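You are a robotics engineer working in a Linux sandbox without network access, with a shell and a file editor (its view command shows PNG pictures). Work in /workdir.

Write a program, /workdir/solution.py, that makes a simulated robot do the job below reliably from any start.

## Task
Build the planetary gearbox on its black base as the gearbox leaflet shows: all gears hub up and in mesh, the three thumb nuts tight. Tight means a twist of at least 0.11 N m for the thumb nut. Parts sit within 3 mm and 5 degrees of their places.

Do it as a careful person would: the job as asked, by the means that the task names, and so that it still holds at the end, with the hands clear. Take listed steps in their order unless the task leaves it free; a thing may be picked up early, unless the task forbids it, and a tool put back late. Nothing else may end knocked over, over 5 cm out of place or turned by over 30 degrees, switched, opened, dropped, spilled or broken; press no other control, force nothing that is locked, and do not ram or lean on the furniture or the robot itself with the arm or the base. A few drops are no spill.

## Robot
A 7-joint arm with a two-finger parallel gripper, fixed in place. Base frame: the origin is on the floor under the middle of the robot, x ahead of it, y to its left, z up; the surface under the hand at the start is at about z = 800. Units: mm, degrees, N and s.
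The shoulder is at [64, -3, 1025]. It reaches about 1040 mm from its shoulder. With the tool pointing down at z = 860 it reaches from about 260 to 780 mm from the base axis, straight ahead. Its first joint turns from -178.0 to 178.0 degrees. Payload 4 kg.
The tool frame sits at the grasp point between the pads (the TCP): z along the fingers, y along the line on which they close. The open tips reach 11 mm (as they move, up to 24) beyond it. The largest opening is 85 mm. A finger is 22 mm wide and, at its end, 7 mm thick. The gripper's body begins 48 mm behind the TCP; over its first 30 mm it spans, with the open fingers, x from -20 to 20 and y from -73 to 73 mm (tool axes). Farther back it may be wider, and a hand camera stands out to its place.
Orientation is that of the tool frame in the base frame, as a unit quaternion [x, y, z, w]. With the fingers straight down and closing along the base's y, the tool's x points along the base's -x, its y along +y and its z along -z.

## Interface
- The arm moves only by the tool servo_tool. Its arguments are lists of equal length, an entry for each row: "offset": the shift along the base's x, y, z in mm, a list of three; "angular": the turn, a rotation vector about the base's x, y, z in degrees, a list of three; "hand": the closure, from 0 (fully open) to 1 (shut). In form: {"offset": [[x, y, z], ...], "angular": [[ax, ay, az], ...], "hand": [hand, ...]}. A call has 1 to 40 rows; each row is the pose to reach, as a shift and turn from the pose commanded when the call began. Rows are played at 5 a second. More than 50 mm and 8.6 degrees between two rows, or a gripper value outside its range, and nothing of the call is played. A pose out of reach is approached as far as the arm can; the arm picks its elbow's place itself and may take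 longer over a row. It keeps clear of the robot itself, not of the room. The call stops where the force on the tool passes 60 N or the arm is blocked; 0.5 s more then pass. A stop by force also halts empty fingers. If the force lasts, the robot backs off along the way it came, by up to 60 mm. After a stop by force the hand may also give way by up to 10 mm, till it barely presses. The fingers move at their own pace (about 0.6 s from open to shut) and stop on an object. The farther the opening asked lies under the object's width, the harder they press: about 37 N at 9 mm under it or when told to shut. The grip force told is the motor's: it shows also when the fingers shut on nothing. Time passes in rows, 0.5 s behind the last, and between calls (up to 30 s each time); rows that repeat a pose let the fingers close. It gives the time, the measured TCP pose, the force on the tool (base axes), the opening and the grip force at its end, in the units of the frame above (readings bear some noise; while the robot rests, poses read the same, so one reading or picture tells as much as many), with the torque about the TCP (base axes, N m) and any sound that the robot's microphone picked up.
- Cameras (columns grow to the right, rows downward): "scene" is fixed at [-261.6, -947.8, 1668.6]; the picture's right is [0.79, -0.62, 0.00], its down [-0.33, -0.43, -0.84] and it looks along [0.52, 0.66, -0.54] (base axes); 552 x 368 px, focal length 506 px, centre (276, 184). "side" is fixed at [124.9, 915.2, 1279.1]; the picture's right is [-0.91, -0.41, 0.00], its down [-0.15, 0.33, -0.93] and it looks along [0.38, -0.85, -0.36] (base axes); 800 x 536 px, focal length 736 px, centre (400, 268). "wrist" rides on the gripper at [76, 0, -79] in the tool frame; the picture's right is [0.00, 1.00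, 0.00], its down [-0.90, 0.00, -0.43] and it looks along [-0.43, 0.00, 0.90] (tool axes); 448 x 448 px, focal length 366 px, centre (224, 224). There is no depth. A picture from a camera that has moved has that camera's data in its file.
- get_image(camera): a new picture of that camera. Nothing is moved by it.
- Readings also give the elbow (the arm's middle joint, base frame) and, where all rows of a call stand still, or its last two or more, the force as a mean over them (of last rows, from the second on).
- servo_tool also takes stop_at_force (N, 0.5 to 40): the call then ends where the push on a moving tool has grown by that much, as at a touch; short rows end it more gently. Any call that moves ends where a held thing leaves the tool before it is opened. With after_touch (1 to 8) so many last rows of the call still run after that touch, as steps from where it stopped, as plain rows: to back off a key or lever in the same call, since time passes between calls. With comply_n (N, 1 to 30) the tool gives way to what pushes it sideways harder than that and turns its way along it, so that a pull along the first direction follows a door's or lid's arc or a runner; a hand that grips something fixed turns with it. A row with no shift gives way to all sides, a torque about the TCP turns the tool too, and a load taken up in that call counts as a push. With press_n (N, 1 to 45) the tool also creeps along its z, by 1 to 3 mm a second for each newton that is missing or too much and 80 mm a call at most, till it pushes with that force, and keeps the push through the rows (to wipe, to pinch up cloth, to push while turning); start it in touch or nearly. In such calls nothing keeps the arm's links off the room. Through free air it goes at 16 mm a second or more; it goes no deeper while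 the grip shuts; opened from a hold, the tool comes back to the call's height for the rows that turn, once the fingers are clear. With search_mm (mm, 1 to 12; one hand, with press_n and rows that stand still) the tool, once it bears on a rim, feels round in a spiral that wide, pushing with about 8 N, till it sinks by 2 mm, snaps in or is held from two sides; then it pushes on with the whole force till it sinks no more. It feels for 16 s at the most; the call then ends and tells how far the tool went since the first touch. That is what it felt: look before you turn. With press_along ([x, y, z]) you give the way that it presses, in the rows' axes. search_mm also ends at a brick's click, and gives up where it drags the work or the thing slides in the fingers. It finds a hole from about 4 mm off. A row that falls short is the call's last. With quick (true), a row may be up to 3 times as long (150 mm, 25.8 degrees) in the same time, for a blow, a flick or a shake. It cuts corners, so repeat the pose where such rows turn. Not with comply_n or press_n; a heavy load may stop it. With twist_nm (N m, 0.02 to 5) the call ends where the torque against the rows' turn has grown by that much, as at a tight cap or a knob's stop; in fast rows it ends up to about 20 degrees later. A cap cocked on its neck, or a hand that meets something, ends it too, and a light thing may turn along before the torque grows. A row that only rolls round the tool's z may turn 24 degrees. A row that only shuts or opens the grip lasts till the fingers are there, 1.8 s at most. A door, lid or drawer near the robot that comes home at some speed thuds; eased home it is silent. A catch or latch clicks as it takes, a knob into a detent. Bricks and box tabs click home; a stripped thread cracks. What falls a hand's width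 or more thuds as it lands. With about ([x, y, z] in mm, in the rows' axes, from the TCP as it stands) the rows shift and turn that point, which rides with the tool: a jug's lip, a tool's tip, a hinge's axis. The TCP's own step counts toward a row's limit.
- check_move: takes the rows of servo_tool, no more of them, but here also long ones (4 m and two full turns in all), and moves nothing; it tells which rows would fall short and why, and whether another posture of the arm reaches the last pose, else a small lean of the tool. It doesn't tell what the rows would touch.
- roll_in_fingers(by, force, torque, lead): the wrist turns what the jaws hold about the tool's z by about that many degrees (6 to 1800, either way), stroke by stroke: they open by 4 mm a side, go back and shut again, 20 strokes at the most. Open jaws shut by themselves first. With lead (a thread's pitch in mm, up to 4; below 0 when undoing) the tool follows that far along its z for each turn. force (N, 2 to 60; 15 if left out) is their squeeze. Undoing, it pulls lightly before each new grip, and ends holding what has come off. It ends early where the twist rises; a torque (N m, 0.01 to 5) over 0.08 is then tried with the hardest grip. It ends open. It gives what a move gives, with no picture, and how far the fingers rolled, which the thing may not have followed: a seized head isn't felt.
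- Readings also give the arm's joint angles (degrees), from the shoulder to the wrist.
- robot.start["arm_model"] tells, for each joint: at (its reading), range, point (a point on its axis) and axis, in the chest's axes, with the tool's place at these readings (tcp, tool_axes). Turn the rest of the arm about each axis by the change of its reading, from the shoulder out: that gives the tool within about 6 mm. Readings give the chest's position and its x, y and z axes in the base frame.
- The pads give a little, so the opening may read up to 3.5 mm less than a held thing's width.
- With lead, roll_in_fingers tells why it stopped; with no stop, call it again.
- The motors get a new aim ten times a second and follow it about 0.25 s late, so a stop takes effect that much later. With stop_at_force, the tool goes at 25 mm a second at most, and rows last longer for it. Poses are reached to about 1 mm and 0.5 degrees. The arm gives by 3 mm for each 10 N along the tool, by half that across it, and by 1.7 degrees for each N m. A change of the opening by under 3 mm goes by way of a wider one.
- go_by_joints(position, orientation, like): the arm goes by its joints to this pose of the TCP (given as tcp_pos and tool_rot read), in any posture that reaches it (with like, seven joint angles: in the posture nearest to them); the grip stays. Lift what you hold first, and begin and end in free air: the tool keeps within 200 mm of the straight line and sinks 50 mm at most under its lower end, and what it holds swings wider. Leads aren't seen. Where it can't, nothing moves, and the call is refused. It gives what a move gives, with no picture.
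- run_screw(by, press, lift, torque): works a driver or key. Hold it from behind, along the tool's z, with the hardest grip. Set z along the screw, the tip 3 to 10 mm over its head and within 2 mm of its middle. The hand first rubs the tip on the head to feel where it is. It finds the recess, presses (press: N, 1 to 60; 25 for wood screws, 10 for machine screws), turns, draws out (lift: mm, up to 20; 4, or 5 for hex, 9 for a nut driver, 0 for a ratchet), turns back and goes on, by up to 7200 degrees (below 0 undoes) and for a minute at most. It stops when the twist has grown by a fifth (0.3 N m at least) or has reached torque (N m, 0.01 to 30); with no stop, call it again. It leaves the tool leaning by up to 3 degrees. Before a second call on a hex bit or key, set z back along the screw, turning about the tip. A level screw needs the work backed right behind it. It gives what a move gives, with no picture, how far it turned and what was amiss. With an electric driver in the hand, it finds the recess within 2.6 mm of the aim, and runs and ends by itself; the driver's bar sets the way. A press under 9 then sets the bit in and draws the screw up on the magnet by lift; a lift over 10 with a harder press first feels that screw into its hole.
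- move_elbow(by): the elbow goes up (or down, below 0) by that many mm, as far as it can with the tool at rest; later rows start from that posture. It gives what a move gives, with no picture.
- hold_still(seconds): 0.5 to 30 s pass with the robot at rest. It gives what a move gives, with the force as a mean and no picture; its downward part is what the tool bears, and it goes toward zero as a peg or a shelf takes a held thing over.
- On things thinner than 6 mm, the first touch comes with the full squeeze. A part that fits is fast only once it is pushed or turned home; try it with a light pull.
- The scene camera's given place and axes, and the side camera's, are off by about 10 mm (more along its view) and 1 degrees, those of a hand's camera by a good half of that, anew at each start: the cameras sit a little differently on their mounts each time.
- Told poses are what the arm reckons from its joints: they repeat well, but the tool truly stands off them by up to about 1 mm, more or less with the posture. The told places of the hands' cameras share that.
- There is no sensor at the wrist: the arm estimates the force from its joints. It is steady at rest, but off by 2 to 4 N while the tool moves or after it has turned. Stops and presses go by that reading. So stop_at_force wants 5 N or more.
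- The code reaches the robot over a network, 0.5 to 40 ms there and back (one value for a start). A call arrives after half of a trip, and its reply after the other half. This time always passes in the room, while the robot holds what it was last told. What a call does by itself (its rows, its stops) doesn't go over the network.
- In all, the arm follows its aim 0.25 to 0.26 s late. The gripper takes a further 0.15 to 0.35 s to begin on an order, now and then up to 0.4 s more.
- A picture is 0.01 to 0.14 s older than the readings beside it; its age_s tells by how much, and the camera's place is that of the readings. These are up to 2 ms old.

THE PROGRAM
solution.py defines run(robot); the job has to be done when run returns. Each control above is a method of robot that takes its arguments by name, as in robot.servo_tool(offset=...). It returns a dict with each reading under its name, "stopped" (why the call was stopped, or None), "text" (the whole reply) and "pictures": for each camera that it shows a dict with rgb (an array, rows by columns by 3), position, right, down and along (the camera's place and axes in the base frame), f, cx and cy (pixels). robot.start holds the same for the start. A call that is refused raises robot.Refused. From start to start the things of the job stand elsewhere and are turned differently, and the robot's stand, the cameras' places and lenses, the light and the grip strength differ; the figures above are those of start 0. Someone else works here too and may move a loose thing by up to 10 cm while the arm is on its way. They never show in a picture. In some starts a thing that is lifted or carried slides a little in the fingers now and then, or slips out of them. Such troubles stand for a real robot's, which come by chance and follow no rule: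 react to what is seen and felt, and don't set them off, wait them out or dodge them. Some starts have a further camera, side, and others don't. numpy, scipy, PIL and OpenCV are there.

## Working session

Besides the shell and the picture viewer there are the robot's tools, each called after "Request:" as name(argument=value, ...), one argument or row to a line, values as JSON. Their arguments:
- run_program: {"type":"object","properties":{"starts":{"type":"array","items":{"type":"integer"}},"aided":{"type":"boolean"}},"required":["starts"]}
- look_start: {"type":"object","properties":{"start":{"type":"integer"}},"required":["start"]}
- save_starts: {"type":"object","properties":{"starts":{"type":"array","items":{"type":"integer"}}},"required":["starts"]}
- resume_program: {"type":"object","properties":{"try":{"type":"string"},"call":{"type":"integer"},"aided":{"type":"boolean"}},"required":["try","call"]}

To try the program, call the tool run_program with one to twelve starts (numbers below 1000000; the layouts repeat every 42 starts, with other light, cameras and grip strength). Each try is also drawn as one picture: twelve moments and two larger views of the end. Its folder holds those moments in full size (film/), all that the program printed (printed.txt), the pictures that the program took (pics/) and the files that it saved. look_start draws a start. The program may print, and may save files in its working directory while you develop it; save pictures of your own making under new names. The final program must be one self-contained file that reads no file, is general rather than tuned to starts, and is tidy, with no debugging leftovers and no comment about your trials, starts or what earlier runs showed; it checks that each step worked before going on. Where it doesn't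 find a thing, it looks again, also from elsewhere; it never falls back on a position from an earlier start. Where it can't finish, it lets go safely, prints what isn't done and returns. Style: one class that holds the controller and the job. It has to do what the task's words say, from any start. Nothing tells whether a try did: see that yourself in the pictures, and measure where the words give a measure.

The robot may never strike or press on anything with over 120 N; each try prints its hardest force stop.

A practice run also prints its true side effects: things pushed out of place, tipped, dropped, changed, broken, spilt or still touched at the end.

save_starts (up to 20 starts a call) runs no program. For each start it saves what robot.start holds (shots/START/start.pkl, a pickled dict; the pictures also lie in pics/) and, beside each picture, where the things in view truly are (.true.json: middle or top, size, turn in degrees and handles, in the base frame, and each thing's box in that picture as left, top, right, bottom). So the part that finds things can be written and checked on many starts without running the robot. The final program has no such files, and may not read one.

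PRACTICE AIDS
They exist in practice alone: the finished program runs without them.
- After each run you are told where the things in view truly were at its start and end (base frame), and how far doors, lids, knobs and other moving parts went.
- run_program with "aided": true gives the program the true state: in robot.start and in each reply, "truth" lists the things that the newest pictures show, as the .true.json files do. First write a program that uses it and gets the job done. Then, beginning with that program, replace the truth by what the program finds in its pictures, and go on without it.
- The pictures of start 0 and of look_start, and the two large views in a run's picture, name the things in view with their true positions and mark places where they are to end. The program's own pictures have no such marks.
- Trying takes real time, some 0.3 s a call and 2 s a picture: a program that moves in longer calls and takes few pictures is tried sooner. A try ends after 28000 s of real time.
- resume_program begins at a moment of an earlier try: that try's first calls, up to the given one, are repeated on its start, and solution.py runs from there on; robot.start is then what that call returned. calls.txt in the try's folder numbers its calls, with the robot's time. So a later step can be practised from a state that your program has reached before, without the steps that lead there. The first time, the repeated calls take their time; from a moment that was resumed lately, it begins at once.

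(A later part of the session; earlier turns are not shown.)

View /tmp/a.png

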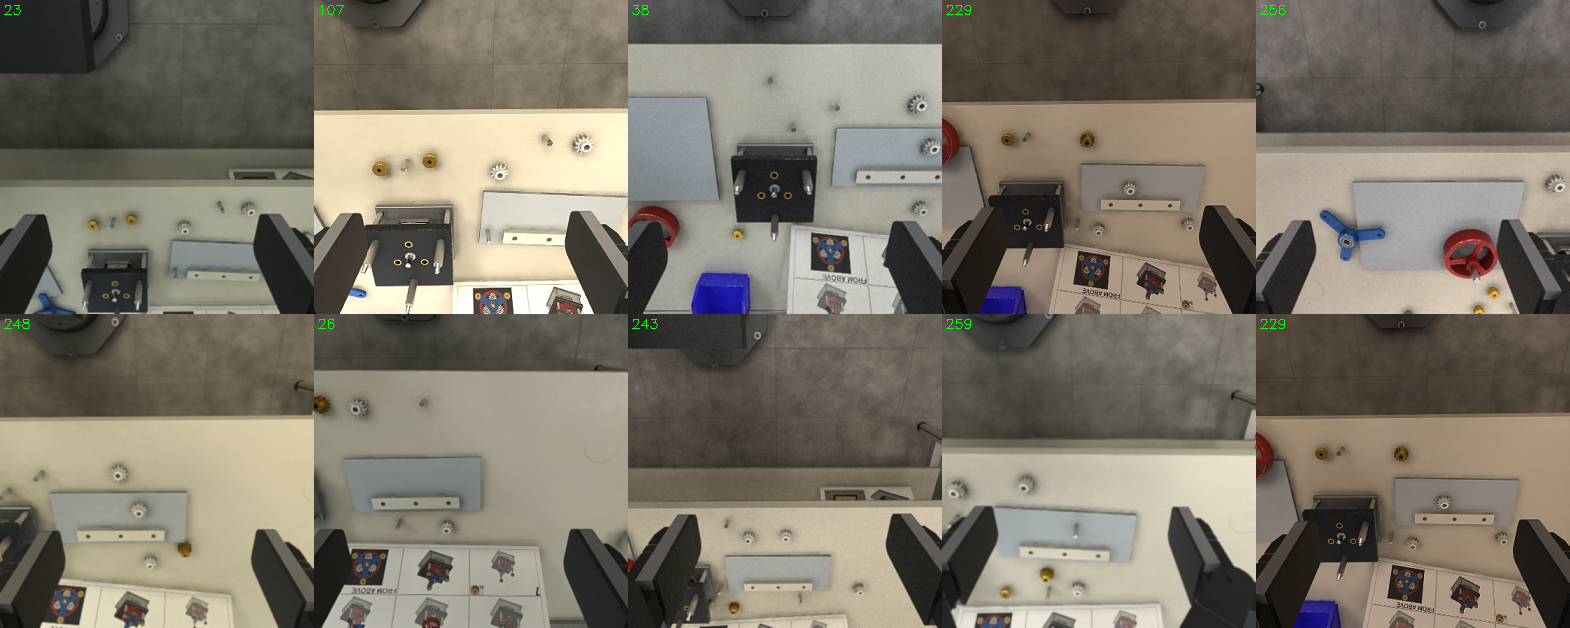

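```bash
cd /workdir/dev; ls; wc -l p*_*.py; cat mk.sh; cat t_drop.py; cat t_quick.py; cat t_stop.py; cat t_dev.py
```

```text
C.pkl
cal0.py
common.py
data.py
drops.py
e1.py
e2.py
e3.py
e4.py
e5.py
ed.py
ev.py
fit0.pkl
geo0.py
lib0.py
lint.py
main.py
mk.sh
mkresume.py
p1_geom.py
p2_pics.py
p3_model.py
p4_bench.py
p5_arm.py
p6_parts.py
p7_handle.py
p8_job.py
seg.sh
t1.py
t10.py
t11.py
t12.py
t13.py
t14.py
t15.py
t16.py
t17.py
t2.py
t20.py
t21.py
t22.py
t23.py
t24.py
t25.py
t26.py
t27.py
t28.py
t29.py
t3.py
t30.py
t31.py
t32.py
t33.py
t34.py
t4.py
t5.py
t6.py
t7.py
t8.py
t9.py
t_collect.py
t_dev.py
t_drop.py
t_exp.py
t_quick.py
t_resume.py
t_stop.py
v.py
x0.npy
  184 p1_geom.py
   90 p2_pics.py
  222 p3_model.py
  315 p4_bench.py
  323 p5_arm.py
  163 p6_parts.py
  215 p7_handle.py
  132 p8_job.py
 1644 total
#!/bin/bash
# mk.sh dev -> solution.py with logging tail; mk.sh final -> the clean program
cd /workdir/dev
if [ "$1" = final ]; then cat p[0-9]_*.py > ../solution.py; else cat p[0-9]_*.py t_dev.py $2 > ../solution.py; fi
python3 -m py_compile ../solution.py

# practice only: lets parts fall on and beside the base, to exercise the recovery
_fetch,_survey,_fit=Dev.fetch,Dev.survey,Dev.fit
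def fit_(self,shape,*a,**k):
    if not hasattr(self,'rng'): self.rng=np.random.default_rng(int(np.asarray(self.robot.start['pictures']['wrist']['rgb']).sum()))
    self.todrop=self.rng.random()<DROP[shape.name]; self.nsurv=0
    return _fit(self,shape,*a,**k)
DROP={'planet pin':.4,'sun gear':.5,'planet gear':.35,'ring gear':.5,'bearing bridge':.5,'thumb nut':.5}
def survey_(self,*a,**k):
    self.nsurv+=1
    if self.nsurv>4: raise RuntimeError('harness: too many surveys')
    return _survey(self,*a,**k)
def fetch_(self,shape,seats):
    _fetch(self,shape,seats)
    if not self.todrop: return
    self.todrop=False; r=self.rng
    seat=self.choose_seat(shape,seats,self.held.grip)
    if seat is None: return
    hover={'planet pin':24,'sun gear':32,'planet gear':35,'ring gear':65,'bearing bridge':40,'thumb nut':22}[shape.name]
    off=0*Z if r.random()<.3 else r.uniform(5,85)*towards(r.uniform(0,360))
    tilt=turn(towards(r.uniform(0,360))*r.uniform(0,25 if shape.radius<20 else 8))
    pose=placed(tilt@seat,0*Z,origin(seat)+off+(hover+r.uniform(0,25))*Z)
    pts=np.r_[apply(inverse(self.held.grip),np.r_[finger_points(self.opening+12),BODY_POINTS]),shape.skin]
    pose=shift(max(0,10-self.headroom(apply(pose,pts),6))*Z)@pose
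    self.travel(pose@inverse(self.held.grip))
    self.note('DROP',shape.name,apply(inverse(self.base),origin(pose)),tilt_of(pose))
    self.set_opening(self.held.width+12); self.glide(shift(15*Z)@self.aim); self.set_opening(0)
Dev.fit,Dev.survey,Dev.fetch=fit_,survey_,fetch_

Dev.tighten=lambda self,seat: True
_c=Dev.confirm
Dev.confirm=lambda self,part,seat,s: _c(self,part,5.6*Z+seat if part.shape is NUT else seat,s)

_fit3=Dev.fit
def fit3(self,shape,*a,**k):
    if shape is NUT: raise RuntimeError('harness: stop before the nuts')
    _fit3(self,shape,*a,**k)
Dev.fit=fit3

import time, pickle, traceback, resource
np.set_printoptions(precision=2,suppress=True,linewidth=200)
cv2.setNumThreads(1)
def ps(p): return f"{origin(p)} tilt {tilt_of(p):.1f} spin {spin_of(p):.1f}"
class Spy:
    def __init__(s,robot): s.r=robot; s.n=0; s.start=robot.start if 'wrist' in robot.start['pictures'] else {**robot.start,'pictures':robot.get_image(camera='wrist')['pictures']}; s.Refused=robot.Refused; s.d=None; s.truth=[]
    def __getattr__(s,name):
        def call(**k):
            r=getattr(s.r,name)(**k); s.n+=1
            if name!='get_image' and 'tcp_pos' in r:
                o={a:b for a,b in k.items() if a not in('offset','angular','hand','position','orientation','like')}
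                if 'offset' in k: o=f"{len(k['offset'])}r {np.array(k['offset'][-1])} {np.array(k['angular'][-1]).round(1)} {o or ''}"
                extra={a:b for a,b in r.items() if not a.startswith('stopped') and a not in('stops so far','out of reach, approached as far as the arm can','mean force','stopped','text','clock','tcp_pos','tool_rot','force','wrist_torque','gripper_width','grip_force','joint angles','elbow',"joints allow a turn about the tool's z of",'chest position','chest axes','truth','pictures')}
                open('log.txt','a').write(f"   #{s.n} {r['clock']} {name[:5]} {o} -> {r['tcp_pos']} F{r['force']} T{r['wrist_torque']} w{r['gripper_width']}/{r['grip_force']} q{np.round(r['joint angles']).astype(int).tolist()} {(r['stopped'] or '').replace('the force on the tool changed by as much as was asked; the commanded pose now lies on the row','TOUCH').replace(chr(39)+'s line, as far along as the tool got','')} {extra or ''}\n")
            if r.get('truth'): s.truth=r['truth']
            return r
        return call
class Dev(GearboxBuilder):
    tag='base'; nv=0
    def note(self,*a): open('log.txt','a').write(f"@{self.robot.n} v{self.nv-1} "+' '.join(f'{x:.2f}' if isinstance(x,(float,np.floating)) else str(x) for x in a)+'\n')
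    def recognise(self,*a,**k):
        self.last=super().recognise(*a,**k); return self.last
    def build(self):
        try: super().build()
        except Exception: self.note(traceback.format_exc()); raise
    def look(self):
        v=super().look(); h=self.held
        pickle.dump(dict(truth=self.robot.truth,tag=self.tag,n=self.robot.n,png=cv2.imencode('.png',v.image)[1],told=v.told,tool=v.tool,opening=v.opening,f=v.f,centre=v.centre,base=self.base,err=self.mount_error,mount=self.mount,
            held=h and (h.shape.name,h.grip),parts=[(p.shape.name,p.pose) for p in self.loose],fitted=[(p.shape.name,p.pose) for p in self.fitted]),open('V.pkl','ab'))
        self.lv=v; v.index=self.nv; self.nv+=1
        return v
def trace(name,show):
    f=getattr(GearboxBuilder,name,None)
    if f is None: return
    def g(self,*a,**k):
        old=self.tag; self.tag=name; before=self.held and self.held.grip
        r=f(self,*a,**k); self.tag=old
        try: self.note(name.upper(),*show(self,r,before,*a))
        except Exception as e: self.note(name.upper(),r,'(log error)',e)
        return r
    setattr(Dev,name,g)
trace('find_base',lambda s,r,b:(ps(s.base),origin(s.mount_error),turn_vector(s.mount_error)))
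trace('survey',lambda s,r,b,*a:[np.round(s.arrivals).tolist()]+[f"\n      {p.shape.name} {middle_of(p).round(0)} t{tilt_of(p.pose):.0f} s{p.score:.2f}" for p in s.loose])
trace('inspect',lambda s,r,b,p,sh,l:(r,sh.name,middle_of(s.last),'tilt',tilt_of(s.last.pose),'score',s.last.score,'was',p.score))
trace('pick',lambda s,r,b,p,g:(r,p.shape.name,middle_of(p),'pitch',180-tilt_of(g.hold),'roll',s.roll_of(s.tool),'gap',g.gap,'w',s.opening,s.reading['grip_force']))
trace('check_grip',lambda s,r,b,*a:(s.held.shape.name,origin(s.held.grip)-origin(b),turn_vector(s.held.grip@inverse(b)),float(match_scores(s.held.shape,s.lv.tool@s.held.grip,[s.lv])[0])))
trace('plan_move',lambda s,r,b,p:(ps(r[1]@r[0].hold),'part',ps(r[1])))
trace('plan_rescue',lambda s,r,b,p,spot:(ps(p.pose@r[0].hold),'width',r[0].width,'cost',r[0].cost))
for n in ('fit','set_down','empty_hand','insert','start_thread','tighten','lower','roll_nut'): trace(n,lambda s,r,b,*a:(r,))
trace('confirm',lambda s,r,b,p,*a:(r,p.shape.name,p.score))
trace('view_base',lambda s,r,b:(len(r),ps(s.base),[round(spin_of(inverse(s.base)@g.pose)%30,1) for g in s.fitted[3:7]],))
def run(robot):
    t=time.time(); d=Dev(Spy(robot))
    try: d.run()
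    except Exception: print(traceback.format_exc()[-600:]); d.note(traceback.format_exc())
    print('fitted',len(d.fitted),'real',round(time.time()-t),'cpu',round(time.process_time()),'MB',resource.getrusage(0).ru_maxrss//1000)
```

```bash
cd /workdir/dev; cat p1_geom.py p2_pics.py p3_model.py
```

```text
"""Builds the planetary gearbox: pins, sun gear, planet gears, ring gear, bridge, thumb nuts.

The wrist camera is calibrated on the base's three brass bushes. Parts are then found by
matching the edges of simple solid models to its pictures. Lengths are in mm and angles in
degrees; a pose is a 4 x 4 matrix. A part's own frame has its origin in the middle of its
underside and z up its axis. The base's frame has its origin at the foot of the motor shaft
and x towards the rear post.
"""
import functools
import itertools
from types import SimpleNamespace

import cv2
import numpy as np
from scipy import ndimage
from scipy.optimize import least_squares
from scipy.spatial.transform import Rotation

X, Y, Z = np.eye(3)

PLATE_HEIGHT = 65.3          # top of the black plate over the bench
PLATE_BACK, PLATE_FRONT, PLATE_SIDE, PLATE_THICKNESS = 65.5, -52.5, 64.0, 12.0
BUSH_ANGLES, BUSH_CIRCLE = (60.0, -60.0, 180.0), 24.0
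POST_ANGLES, POST_CIRCLE = (0.0, 120.0, -120.0), 55.0
SHOULDER, STUD_TOP, SHAFT_TOP = 40.8, 54.7, 17.7     # heights over the plate
BOARD, RACK = 8.0, 18.0      # heights of the boards and of the pin rack over the bench
LEAFLET_WIDTH, LEAFLET_LENGTH, LEAFLET_LEAN = 420.0, 297.0, 60.0
BENCH_GUESS = 800.0
PIN_DEPTH = 9.6
TOOTH_HEIGHT = 12.0
ARM_WIDTH, ARM_THICKNESS = 19.0, 5.8     # of the bridge
TOPPLING = 68                # a tilt from which the bridge, set on two arms, tips onto its underside
NUT_PITCH = 1.0
NUT_TWIST = 0.2              # N m; tight is 0.11 or more
SURE, LIKELY = 0.85, 0.6     # scores of a match to a picture
LEVEL_SLACK = (9, 9, 0.01, 0.01, 0.01, 9)    # how far a thing that lies flat may shift and turn
WIDE_OPEN = 85.2
APPROACH = 48.0              # length of the straight way into and out of a grasp
MOST_LEAN = 63.0             # of the fingers from plumb
WRIST = -309.5 * Z           # where the last three joints meet, in the tool frame
LOOKOUT = np.array([420.0, 0.0, 1140.0])     # a place for the hand, well above everything


# ---------------------------------------------------------------- poses

def unit(v):
    return v / np.maximum(np.linalg.norm(v, axis=-1, keepdims=True), 1e-9)


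def wrap(angle, period=360.0):
    return (angle + period / 2) % period - period / 2


def bearing(v):
    return float(np.degrees(np.arctan2(v[1], v[0])))


def towards(angle):
    """Level unit vector(s) with the given bearing(s)."""
    a = np.radians(angle)
    return np.stack([np.cos(a), np.sin(a), np.zeros_like(a)], axis=-1)


def angle_between(a, b):
    return float(np.degrees(np.arctan2(np.linalg.norm(np.cross(a, b)), np.dot(a, b))))


def shift(v):
    pose = np.eye(4)
    pose[:3, 3] = v
    return pose


def turn(rotation_vector):
    pose = np.eye(4)
    pose[:3, :3] = cv2.Rodrigues(np.radians(np.asarray(rotation_vector, float)))[0]
    return pose


def turn_vector(pose):
    return Rotation.from_matrix(pose[:3, :3]).as_rotvec(degrees=True)


def swing(a, b):
    """The shortest turn that takes direction a to direction b."""
    axis = np.cross(a, b)
    if np.linalg.norm(axis) < 1e-6:
        axis = np.cross(a, X if abs(a[0]) < 0.9 else Y)
    return turn(unit(axis) * angle_between(a, b))


def inverse(pose):
    return np.linalg.inv(pose)


def apply(pose, points):
    return np.asarray(points, float) @ pose[:3, :3].T + pose[:3, 3]


def origin(pose):
    return pose[:3, 3].copy()


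def axis_of(pose):
    return pose[:3, 2].copy()


def tilt_of(pose):
    return angle_between(axis_of(pose), Z)


def spin_of(pose):
    """Bearing of the x axis once the z axis has been swung plumb."""
    plumb = Z if pose[2, 2] > 0 else -Z
    return bearing((swing(axis_of(pose), plumb) @ pose)[:3, 0])


def placed(pose, local_point, at):
    """The pose, shifted so that one of its own points lies at the given place."""
    return shift(at - apply(pose, local_point)) @ pose


def blend(a, b, t):
    pose = turn(t * turn_vector(b @ inverse(a))) @ a
    pose[:3, 3] = (1 - t) * origin(a) + t * origin(b)
    return pose


def row_count(a, b, speed):
    """How many servo rows the step between two poses needs, as a fraction."""
    return max(np.linalg.norm(origin(b) - origin(a)) * 5 / speed, np.linalg.norm(turn_vector(b @ inverse(a))) / 7.2)


def paced(poses, speed):
    """Evenly spaced servo rows along a chain of poses."""
    run = np.cumsum([0] + [row_count(a, b, speed) + 1e-6 for a, b in zip(poses, poses[1:])])
    places = np.interp(np.linspace(0, run[-1], int(run[-1]) + 2)[1:-1], run, np.arange(len(poses)))
    return [blend(poses[int(k)], poses[int(k) + 1], k % 1) for k in places] + [poses[-1]]


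def plumb(pose, pivot):
    """The pose, swung upright about one of its own points."""
    return placed(swing(axis_of(pose), Z) @ pose, pivot, apply(pose, pivot))


def tool_attitude(pointing, camera_side):
    """Tool with its fingers along `pointing` and its camera towards that bearing."""
    return swing(-Z, pointing) @ turn(Z * camera_side) @ turn(X * 180)


# ---------------------------------------------------------------- the gripper's shape

def finger_reach(opening):
    """How far the fingertips reach beyond the TCP; they swing on 57.5 mm links."""
    return float(np.sqrt(57.5 ** 2 - (opening / 2 - 5.7) ** 2)) - 33.0


def finger_blocks(opening):
    """Each finger as stacked blocks, each block as eight corners in the tool frame."""
    tip, pad = finger_reach(opening), opening / 2
    levels = [(tip, 11, pad, pad + 7.2), (tip - 18, 11, pad, pad + 12), (tip - 37, 13.5, pad, pad + 19),
              (tip - 47, 14, pad, pad + 32), (tip - 58, 19.5, min(pad + 1, 30), pad + 35),
              (-66, 19.5, 8, 62 + 0.25 * pad)]
    return [np.array([(sx * half, side * y, z) for z, half, *ys in pair for sx in (-1, 1) for y in ys])
            for side in (-1, 1) for pair in zip(levels, levels[1:])]


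@functools.lru_cache(maxsize=256)
def finger_points(opening):
    weights = np.array([[u * v * w for u in (a, 1 - a) for v in (b, 1 - b) for w in (c, 1 - c)]
                        for a in np.linspace(0, 1, 5) for b in np.linspace(0, 1, 6) for c in np.linspace(0, 1, 4)])
    return np.concatenate([weights @ block for block in finger_blocks(opening)])


def block_points(*spans):
    return np.array(list(itertools.product(*(np.linspace(a, b, int((b - a) / 14) + 2) for a, b in spans))))


BODY_POINTS = np.concatenate(
    [radius * towards(np.arange(0, 360, 20.0)) + z * Z
     for radius, levels in ((44, range(-82, -150, -15)), (48, range(-150, -330, -20))) for z in levels]
    + [block_points((-20, 20), (-66, 66), (-85, -66)), block_points((-30, 30), (-30, 30), (-64, -63)),
       block_points((40, 112), (-26, 26), (-125, -68)), block_points((40, 80), (-48, 48), (-205, -165))])


# ---------------------------------------------------------------- pictures

def project(view, points, camera=None):
    camera = view.camera if camera is None else camera
    local = (np.asarray(points, float) - camera[:3, 3]) @ camera[:3, :3]
    return local[..., :2] / np.maximum(local[..., 2:], 1.0) * view.f + view.centre


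def on_level(view, pixels, height):
    """Where the rays through these pixels meet a level plane."""
    flat = (np.asarray(pixels, float) - view.centre) / view.f
    rays = np.concatenate([flat, np.ones_like(flat[..., :1])], -1) @ view.camera[:3, :3].T
    return origin(view.camera) + rays * (height - view.camera[2, 3]) / np.minimum(rays[..., 2:], -1e-3)


def sample(image, pixels, method=cv2.INTER_LINEAR):
    """Values of an image at a two-dimensional array of pixel positions; zero outside."""
    return cv2.remap(image.astype(np.float32), np.clip(pixels, -99, 9999).astype(np.float32), None, method)


def unhidden(view, points):
    """Which points lie inside the picture and are not behind a finger."""
    pixel = np.rint(project(view, points)).astype(int)
    rows, columns = view.clear.shape
    u, v = np.clip(pixel[..., 0], 3, columns - 4), np.clip(pixel[..., 1], 3, rows - 4)
    local = apply(inverse(view.tool), points)
    between = (np.abs(local[..., 1]) < view.opening / 2 - 0.3) & (local[..., 2] < finger_reach(view.opening))
    return (u == pixel[..., 0]) & (v == pixel[..., 1]) & (view.clear[v, u] | between)


def brassiness(image):
    red, green, blue = np.moveaxis(image.astype(np.float32), -1, 0)
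    return (np.minimum(red, 1.4 * green) - blue - np.maximum(red - 1.8 * green, 0)) / (red + blue + 20)


def bush_points(base):
    return apply(base, BUSH_CIRCLE * towards(np.array(BUSH_ANGLES)))


def spot_base(view, height):
    """Rough pose of the base, but for thirds of a turn: three brass spots on a black field."""
    light = view.image.mean(axis=2)
    yellow = view.image[..., :2].mean(axis=2) - view.image[..., 2]
    dark = 0.42 * np.percentile(light, 90)
    on_black = cv2.medianBlur(light.astype(np.uint8), 41) < dark
    spots = (brassiness(view.image) > 0.22) & (yellow > 0.25 * dark) & on_black & view.clear
    _, _, boxes, _ = cv2.connectedComponentsWithStats(cv2.dilate(spots.astype(np.uint8), np.ones((3, 3))))
    boxes = np.array([box for box in boxes[1:] if 6 <= min(box[2:4]) and max(box[2:4]) <= 45]).reshape(-1, 5)
    boxes = boxes[np.argsort(-boxes[:, 4])[:25]]
    points = on_level(view, boxes[:, :2] + (boxes[:, 2:4] - 1) / 2, height)
    best, best_error = None, 0.12
    for triple in itertools.combinations(points, 3):
        corners = np.array(triple)
        sides = np.linalg.norm(corners - np.roll(corners, 1, axis=0), axis=1) / (BUSH_CIRCLE * np.sqrt(3))
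        if abs(sides.mean() - 1) > 0.15 or np.ptp(sides) > best_error:
            continue
        middle = corners.mean(axis=0)
        around = middle + towards(np.arange(0, 360, 10.0))[:, None] * np.array([[35], [40], [45]])
        if np.mean(sample(light, project(view, around)) < dark) > 0.65:
            spin = np.angle(sum(np.exp(3j * np.radians(bearing(middle - c))) for c in corners), deg=True) / 3
            best, best_error = shift(middle) @ turn(Z * spin), np.ptp(sides)
    return best


def bush_pixel(view, guess):
    """Exact pixel of the middle of a bush near the guessed point, or None."""
    spokes, radii = towards(np.arange(0, 360, 7.5)), np.arange(2.0, 8.1, 0.1)
    yellow = view.image[..., :2].mean(axis=2) - 0.6 * view.image[..., 2]
    terms = np.c_[spokes[:, :2], np.ones(len(spokes))]
    middle = np.array(guess, float)
    for _ in range(4):
        if not unhidden(view, middle + 7 * spokes).all():
            return None
        profile = sample(yellow, project(view, middle + spokes[:, None] * radii[:, None]))
        floor = 0.65 * profile.min(axis=1, keepdims=True) + 0.35 * profile.max(axis=1, keepdims=True)
        weight = np.maximum(profile - floor, 1e-6)
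        radius = weight @ radii / weight.sum(axis=1)
        circle = least_squares(lambda q, r=radius: terms @ q - r, [0, 0, 5], loss="cauchy", f_scale=0.15)
        middle[:2] += circle.x[:2]
    good = np.percentile(np.abs(circle.fun), 70) < 0.2 and abs(circle.x[2] - 5) < 0.7
    return project(view, middle) if good else None


def plate_lightness(views, base):
    """Mean brightness just inside the plate's corners: low only for the true heading."""
    corners = apply(base, [[(x, y, 0) for x in (PLATE_FRONT + inset, PLATE_BACK - inset)
                            for y in (inset - PLATE_SIDE, PLATE_SIDE - inset)] for inset in (2.5, 4, 6)])
    return np.concatenate([sample(v.image, project(v, corners))[unhidden(v, corners)] for v in views]).mean()


# ---------------------------------------------------------------- the parts' shapes

def circle(radius, centre=(0.0, 0.0)):
    return radius * towards(np.arange(0, 360, 7.5))[:, :2] + np.asarray(centre)[:2]


def rectangle(near, far, side):
    return np.array([(near, -side), (far, -side), (far, side), (near, side)], float)


def repeated(corners, count):
    """An outline made of a few corners, repeated round the axis."""
    spins = np.exp(2j * np.pi * np.arange(count) / count)
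    points = (spins[:, None] * np.array([complex(x, y) for x, y in corners])).ravel()
    return np.c_[points.real, points.imag]


def mirrored(half):
    return [(x, -y) for x, y in half] + half[::-1]


def filled(shape, points):
    index = np.clip(((points - shape.corner) / shape.cell).astype(int), 0, np.array(shape.voxels.shape) - 1)
    return shape.voxels[index[..., 0], index[..., 1], index[..., 2]]


def solid(name, prisms, step, bevel=0.0, cell=0.4, alike=1, **facts):
    """A part made of prisms (outline, bottom, top, solid or hollow), with points on its edges.

    `period` is the turn after which the part looks the same (0 if it is round). `rests` lists
    the tilts and heights of the middle at which it can lie; the first `alike` of them are easily
    confused. `bands` are the cylinders by which it can be held (diameter, height, lowest level for
    the fingers); it is fitted by the first. `usual` is the score of a good match to a picture.
    """
    radius = max(np.linalg.norm(outline, axis=1).max() for outline, *_ in prisms)
    height = max(top for _, _, top, is_solid in prisms if is_solid)
    shape = SimpleNamespace(name=name, prisms=prisms, radius=radius, height=height, middle=height / 2 * Z, cell=cell,
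                            small=radius < 20, alike=alike, corner=np.array([-radius - 2, -radius - 2, -2]), **facts)
    width = int((2 * radius + 4) / shape.cell)
    levels = np.arange(-2, height + 2, shape.cell) + shape.cell / 2
    shape.voxels = np.zeros((width, width, len(levels)), bool)
    rims, walls = [], []
    for outline, bottom, top, is_solid in prisms:
        fine = np.zeros((3 * width, 3 * width), np.uint8)
        cv2.fillPoly(fine, [((outline - shape.corner[:2]) * 3 / shape.cell).astype(np.int32)], 1)
        shape.voxels[(fine.T[1::3, 1::3, None] > 0) & (levels > bottom) & (levels < top)] = is_solid
        corners = np.c_[outline, np.zeros(len(outline))]
        sides = np.roll(corners, -1, axis=0) - corners
        normals = np.cross(unit(sides), Z) * (1 if is_solid else -1)
        ends = np.r_[0, np.cumsum(np.linalg.norm(sides, axis=1))]
        for run in np.arange(step / 2, ends[-1], step):
            k = np.searchsorted(ends, run) - 1
            point = corners[k] + unit(sides[k]) * (run - ends[k])
            rims += [(point + z * Z, unit(sides[k]), normals[k], up * Z) for z, up in ((bottom, -1), (top, 1))]
        walls += [(corner + z * Z, normals[k - 1], normals[k])
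                  for k, corner in enumerate(corners) for z in np.arange(bottom + step / 2, top, step)]
    rims, walls = np.array(rims), np.reshape(walls, (-1, 3, 3))
    point, _, out, up = np.moveaxis(rims, 1, 0)
    out, up = 1.5 * cell * out, 1.5 * cell * up
    shape.rims = rims[filled(shape, point - out - up)
                      & ~filled(shape, point + out - up) & ~filled(shape, point + up - out)]
    shape.rims[:, 0] += bevel * (shape.rims[:, 3] - shape.rims[:, 2])
    out = 1.5 * cell * unit(walls[:, 1] + walls[:, 2])
    shape.walls = walls[filled(shape, walls[:, 0] - out) & ~filled(shape, walls[:, 0] + out)]
    coarse = shape.voxels[::3, ::3, ::3]
    shape.skin = (np.argwhere(coarse & ~ndimage.binary_erosion(coarse)) * 3 + 0.5) * shape.cell + shape.corner
    return shape


TEETH = repeated(mirrored([(9.45, 1.55), (11.2, 1.6), (12.4, 1.25), (13.6, 0.45)]), 12)
INNER_TEETH = repeated(mirrored([(37.95, 2.3), (34.3, 0.4)]), 36)
SPOKES = repeated(mirrored([(3.0, 4.7), (39.0, 4.7)]), 3)
ARMS = repeated(mirrored([(5.6, 9.5)] + [(55 + x, y) for x, y, _ in 9.5 * towards(np.arange(90, 0, -20.0))]), 3)
ARM_HOLES = POST_CIRCLE * towards(np.array(POST_ANGLES))
GEAR_RESTS = ((0, 10), (22, 6), (34, 7), (62, 12), (90, 13), (125, 12), (180, 10))

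PIN = solid("planet pin", [(circle(3.9), 0.6, 29.4, True)],
            step=0.8, bevel=0.45, count=3, colour="plain", usual=0.55, period=0,
            rests=((0, 15), (90, 4)), bands=((8, 23, 16), (8, 23, None)))
# A polished pin mirrors what it stands on, so the rim of its foot does not show.
STANDING_PIN = SimpleNamespace(**{**vars(PIN), "rims": PIN.rims[PIN.rims[:, 3, 2] > 0]})
PLANET = solid("planet gear", [(TEETH, 0, 12, True), (circle(7.4), 12, 19.7, True), (circle(4), 0, 19.7, False)],
               step=1.2, count=3, colour="plain", usual=0.5, period=30,
               rests=GEAR_RESTS, bands=((15.5, 17, 13), (27, 6, None)))
SUN = solid("sun gear", [(TEETH, 0, 12, True), (circle(8.6), 12, 20.7, True), (circle(4), 0, 20.7, False)],
            step=1.2, count=1, colour="brass", usual=0.42, period=30,
            rests=GEAR_RESTS, bands=((17.5, 17, 13), (27, 6, None)))
NUT = solid("thumb nut", [(circle(6.4), 0, 5.6, True), (circle(10.7), 5.6, 14.6, True), (circle(3), 0, 14.6, False)],
            step=1.0, count=3, colour="brass", usual=0.8, period=0, alike=6,
            rests=((0, 7.3), (18, 8.5), (47, 10), (90, 11), (155, 5), (180, 7.3)), bands=((22, 10, 4), (22, 10, None)))
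RING = solid("ring gear",
             [(circle(44.8), 0, 26.4, True), (circle(38), 12, 26.4, False), (INNER_TEETH, 0, 12, False),
              (SPOKES, 22, 26.4, True), (circle(10.7), 22, 37.6, True), (circle(6), 37.6, 66.8, True)],
             step=2.2, count=1, colour="red", usual=0.55, period=120,
             rests=((0, 34), (8, 31), (90, 45), (137, 31)), bands=((12, 56, 44), (12, 56, None)))
BRIDGE = solid("bearing bridge",
               [(ARMS, 0, 5.7, True), (circle(16.9), 0, 17.1, True), (circle(6), 0, 17.1, False)]
               + [(circle(3.2, hole), 0, 5.7, False) for hole in ARM_HOLES],
               step=2.0, count=1, colour="blue", usual=0.8, period=120, alike=4,
               rests=((0, 9), (8, 7), (180, 9), (168, 10), (22, 18), (42, 28), (TOPPLING, 38), (145, 25), (120, 36)),
               bands=((34, 12, 7.5),))
PLATE = solid("base plate", [(rectangle(PLATE_FRONT, PLATE_BACK, PLATE_SIDE), 0, PLATE_THICKNESS, True)],
              step=2.5, cell=1.0, usual=0.6)
RING_BOARD = solid("ring board", [(rectangle(-95, 95, 135), 0, BOARD, True)], step=5.0, cell=2.0, usual=0.8)
GEAR_BOARD = solid("gear board",
                   [(rectangle(-55, 55, 120), 0, BOARD, True), (rectangle(18, 42, 80), BOARD, RACK, True)],
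                   step=5.0, cell=2.0, usual=0.8)
DARK_PRINT = rectangle(-137, -69.5, 36.6) - [0, 134.2]
LEAFLET = solid("leaflet", [(rectangle(-LEAFLET_LENGTH / 2, LEAFLET_LENGTH / 2, LEAFLET_WIDTH / 2), 0, 2, True),
                            (DARK_PRINT, 0, 2, False)],
                step=5.0, cell=1.0, usual=0.8)


# ---------------------------------------------------------------- matching shapes to pictures

def edge_field(image):
    """Edge directions as doubled angles (complex); a clear edge has a length near one."""
    smooth = cv2.GaussianBlur(np.sqrt(image + np.float32(8)), (0, 0), 0.8)
    slope = (cv2.Scharr(smooth, -1, 1, 0) + 1j * cv2.Scharr(smooth, -1, 0, 1)) / 32
    energy = (np.abs(slope) ** 2).sum(axis=2)
    return ((slope ** 2).sum(axis=2) / (energy + 0.01 + 5 * np.median(energy))).astype(np.complex64)


def visible_edges(shape, pose, view, most=None):
    """The edge points that the view shows: places, pixels and normals in the picture."""
    eye = apply(inverse(pose), origin(view.camera))
    facing = np.einsum("nij,nj->ni", shape.walls[:, 1:], eye - shape.walls[:, 0])
    walls = shape.walls[facing[:, 0] * facing[:, 1] < 0]
    points = np.r_[shape.rims[:, 0], walls[:, 0]]
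    along = np.r_[shape.rims[:, 1], np.tile(Z, (len(walls), 1))]
    out = unit(np.r_[shape.rims[:, 2] + shape.rims[:, 3], walls[:, 1] + walls[:, 2]])
    if most and len(points) > most:
        some = np.linspace(0, len(points) - 1, most).astype(int)
        points, along, out = points[some], along[some], out[some]
    steps = np.geomspace(1, np.hypot(2 * shape.radius, shape.height), 26)[:, None, None]
    seen = ~filled(shape, points + 1.4 * shape.cell * out + steps * unit(eye - points)).any(axis=0)
    seen &= np.abs((along * unit(eye - points)).sum(axis=1)) < 0.98
    points, along = apply(pose, points[seen]), along[seen] @ pose[:3, :3].T
    pixels = project(view, points)
    along = project(view, points + 0.1 * along) - pixels
    seen = unhidden(view, points)
    return points[seen], pixels[seen], unit(along[seen])[:, ::-1] * [1, -1]


def match_scores(shape, pose, views, offsets=np.zeros((1, 3)), most=None):
    """How well the shape's edges lie on the pictures' (1 is good), for each shift of the pose.

    Every direction of edge counts alike, so that a long straight edge is no match.
    """
    total, count = np.zeros(len(offsets)), 0
    middle = apply(pose, shape.middle)
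    for view in views:
        _, pixels, normals = visible_edges(shape, pose, view, most)
        flat = [1, view.field.shape[1]]
        moves = np.rint(project(view, middle + offsets) - project(view, middle)).astype(int) @ flat
        found = view.field.take(moves[:, None] + np.rint(pixels).astype(int) @ flat, mode="clip")
        wanted = (normals[:, 0] - 1j * normals[:, 1]) ** 2
        weights = 1 / (3 + (np.outer(wanted, wanted.conj()).real > 0.8).sum(axis=1))
        total += (found @ (wanted * weights).astype(np.complex64)).real
        count += weights.sum()
    return total / max(count, 2) / shape.usual


def edge_offsets(view, pixels, normals, span):
    """Distance along each normal to the likeliest edge within `span` pixels, and its weight."""
    steps = np.arange(-span - 1, span + 1.01, 0.25)
    profile = np.sqrt(np.maximum(sample(view.image, pixels[:, None] + normals[:, None] * steps[:, None],
                                        cv2.INTER_CUBIC), 0) + 8)
    slope = np.linalg.norm(profile[:, 6:] - profile[:, :-6], axis=2)
    middle, before, after = slope[:, 1:-1], slope[:, :-2], slope[:, 2:]
    peaks = middle * (middle >= before) * (middle > after)
    best = (np.sqrt(peaks) * np.exp(-0.5 * (steps[4:-4] / span) ** 2)).argmax(axis=1)
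    peak, before, after = (a[np.arange(len(best)), best] for a in (peaks, before, after))
    between = np.clip(0.5 * (after - before) / np.maximum(2 * peak - before - after, 1e-6), -0.5, 0.5)
    return steps[4:-4][best] + 0.25 * between, peak ** 2 / (peak ** 2 + 1.0)


def refine(shape, pose, views, slack=(20, 20, 20, 40, 40, 40), axes=np.eye(3), spans=(3, 2.5, 2, 1.5, 1.5)):
    """Moves the pose onto the pictures' edges; gives it with its score.

    `slack` is how far it may be expected to shift along and turn about the three `axes`.
    """
    moved = np.zeros(6)
    stiffness = np.diag(1 / np.square(slack))
    for span in spans:
        middle = apply(pose, shape.middle)
        rows, gaps, weights = [np.zeros((0, 6))], [[]], [[]]
        for view in views:
            points, pixels, normals = visible_edges(shape, pose, view)
            if len(points) == 0:
                continue
            gap, weight = edge_offsets(view, pixels, normals, span)
            per_mm = np.stack([((project(view, points + 0.1 * a) - pixels) * normals).sum(1) * 10 for a in axes.T], 1)
            rows.append(np.c_[per_mm, np.radians(np.cross((points - middle) @ axes, per_mm))])
            gaps.append(gap)
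            weights.append(weight)
        rows, gaps, weights = (np.concatenate(a) for a in (rows, gaps, weights))
        step = np.zeros(6)
        for _ in range(4):
            weighted = rows.T * (weights / (1 + ((gaps - rows @ step) / (0.35 * span)) ** 2))
            step = np.linalg.solve(weighted @ rows + stiffness, weighted @ gaps - stiffness @ moved)
        moved += step
        pose = placed(turn(axes @ step[3:]) @ pose, shape.middle, middle + axes @ step[:3])
    return pose, float(match_scores(shape, pose, views)[0])


def best_fit(fits):
    return max(fits, key=lambda fit: fit[1])


def level_grid(reach, step):
    x, y = np.meshgrid(*[np.arange(-reach, reach + 0.01, step)] * 2)
    return np.c_[x.ravel(), y.ravel(), np.zeros(x.size)]


def attitudes(shape, tilt):
    """Turns that cover all the ways in which the shape can lie at this tilt."""
    spins = np.arange(0, shape.period, 6.0 if shape.period == 30 else 4.0) if shape.period else [0]
    headings = np.linspace(0, 360, int(np.ceil(44 * np.sqrt(abs(np.sin(np.radians(tilt)))) + 0.01)), endpoint=False)
    return [turn(towards(heading) * tilt) @ turn(Z * spin) for heading in headings for spin in spins]
```

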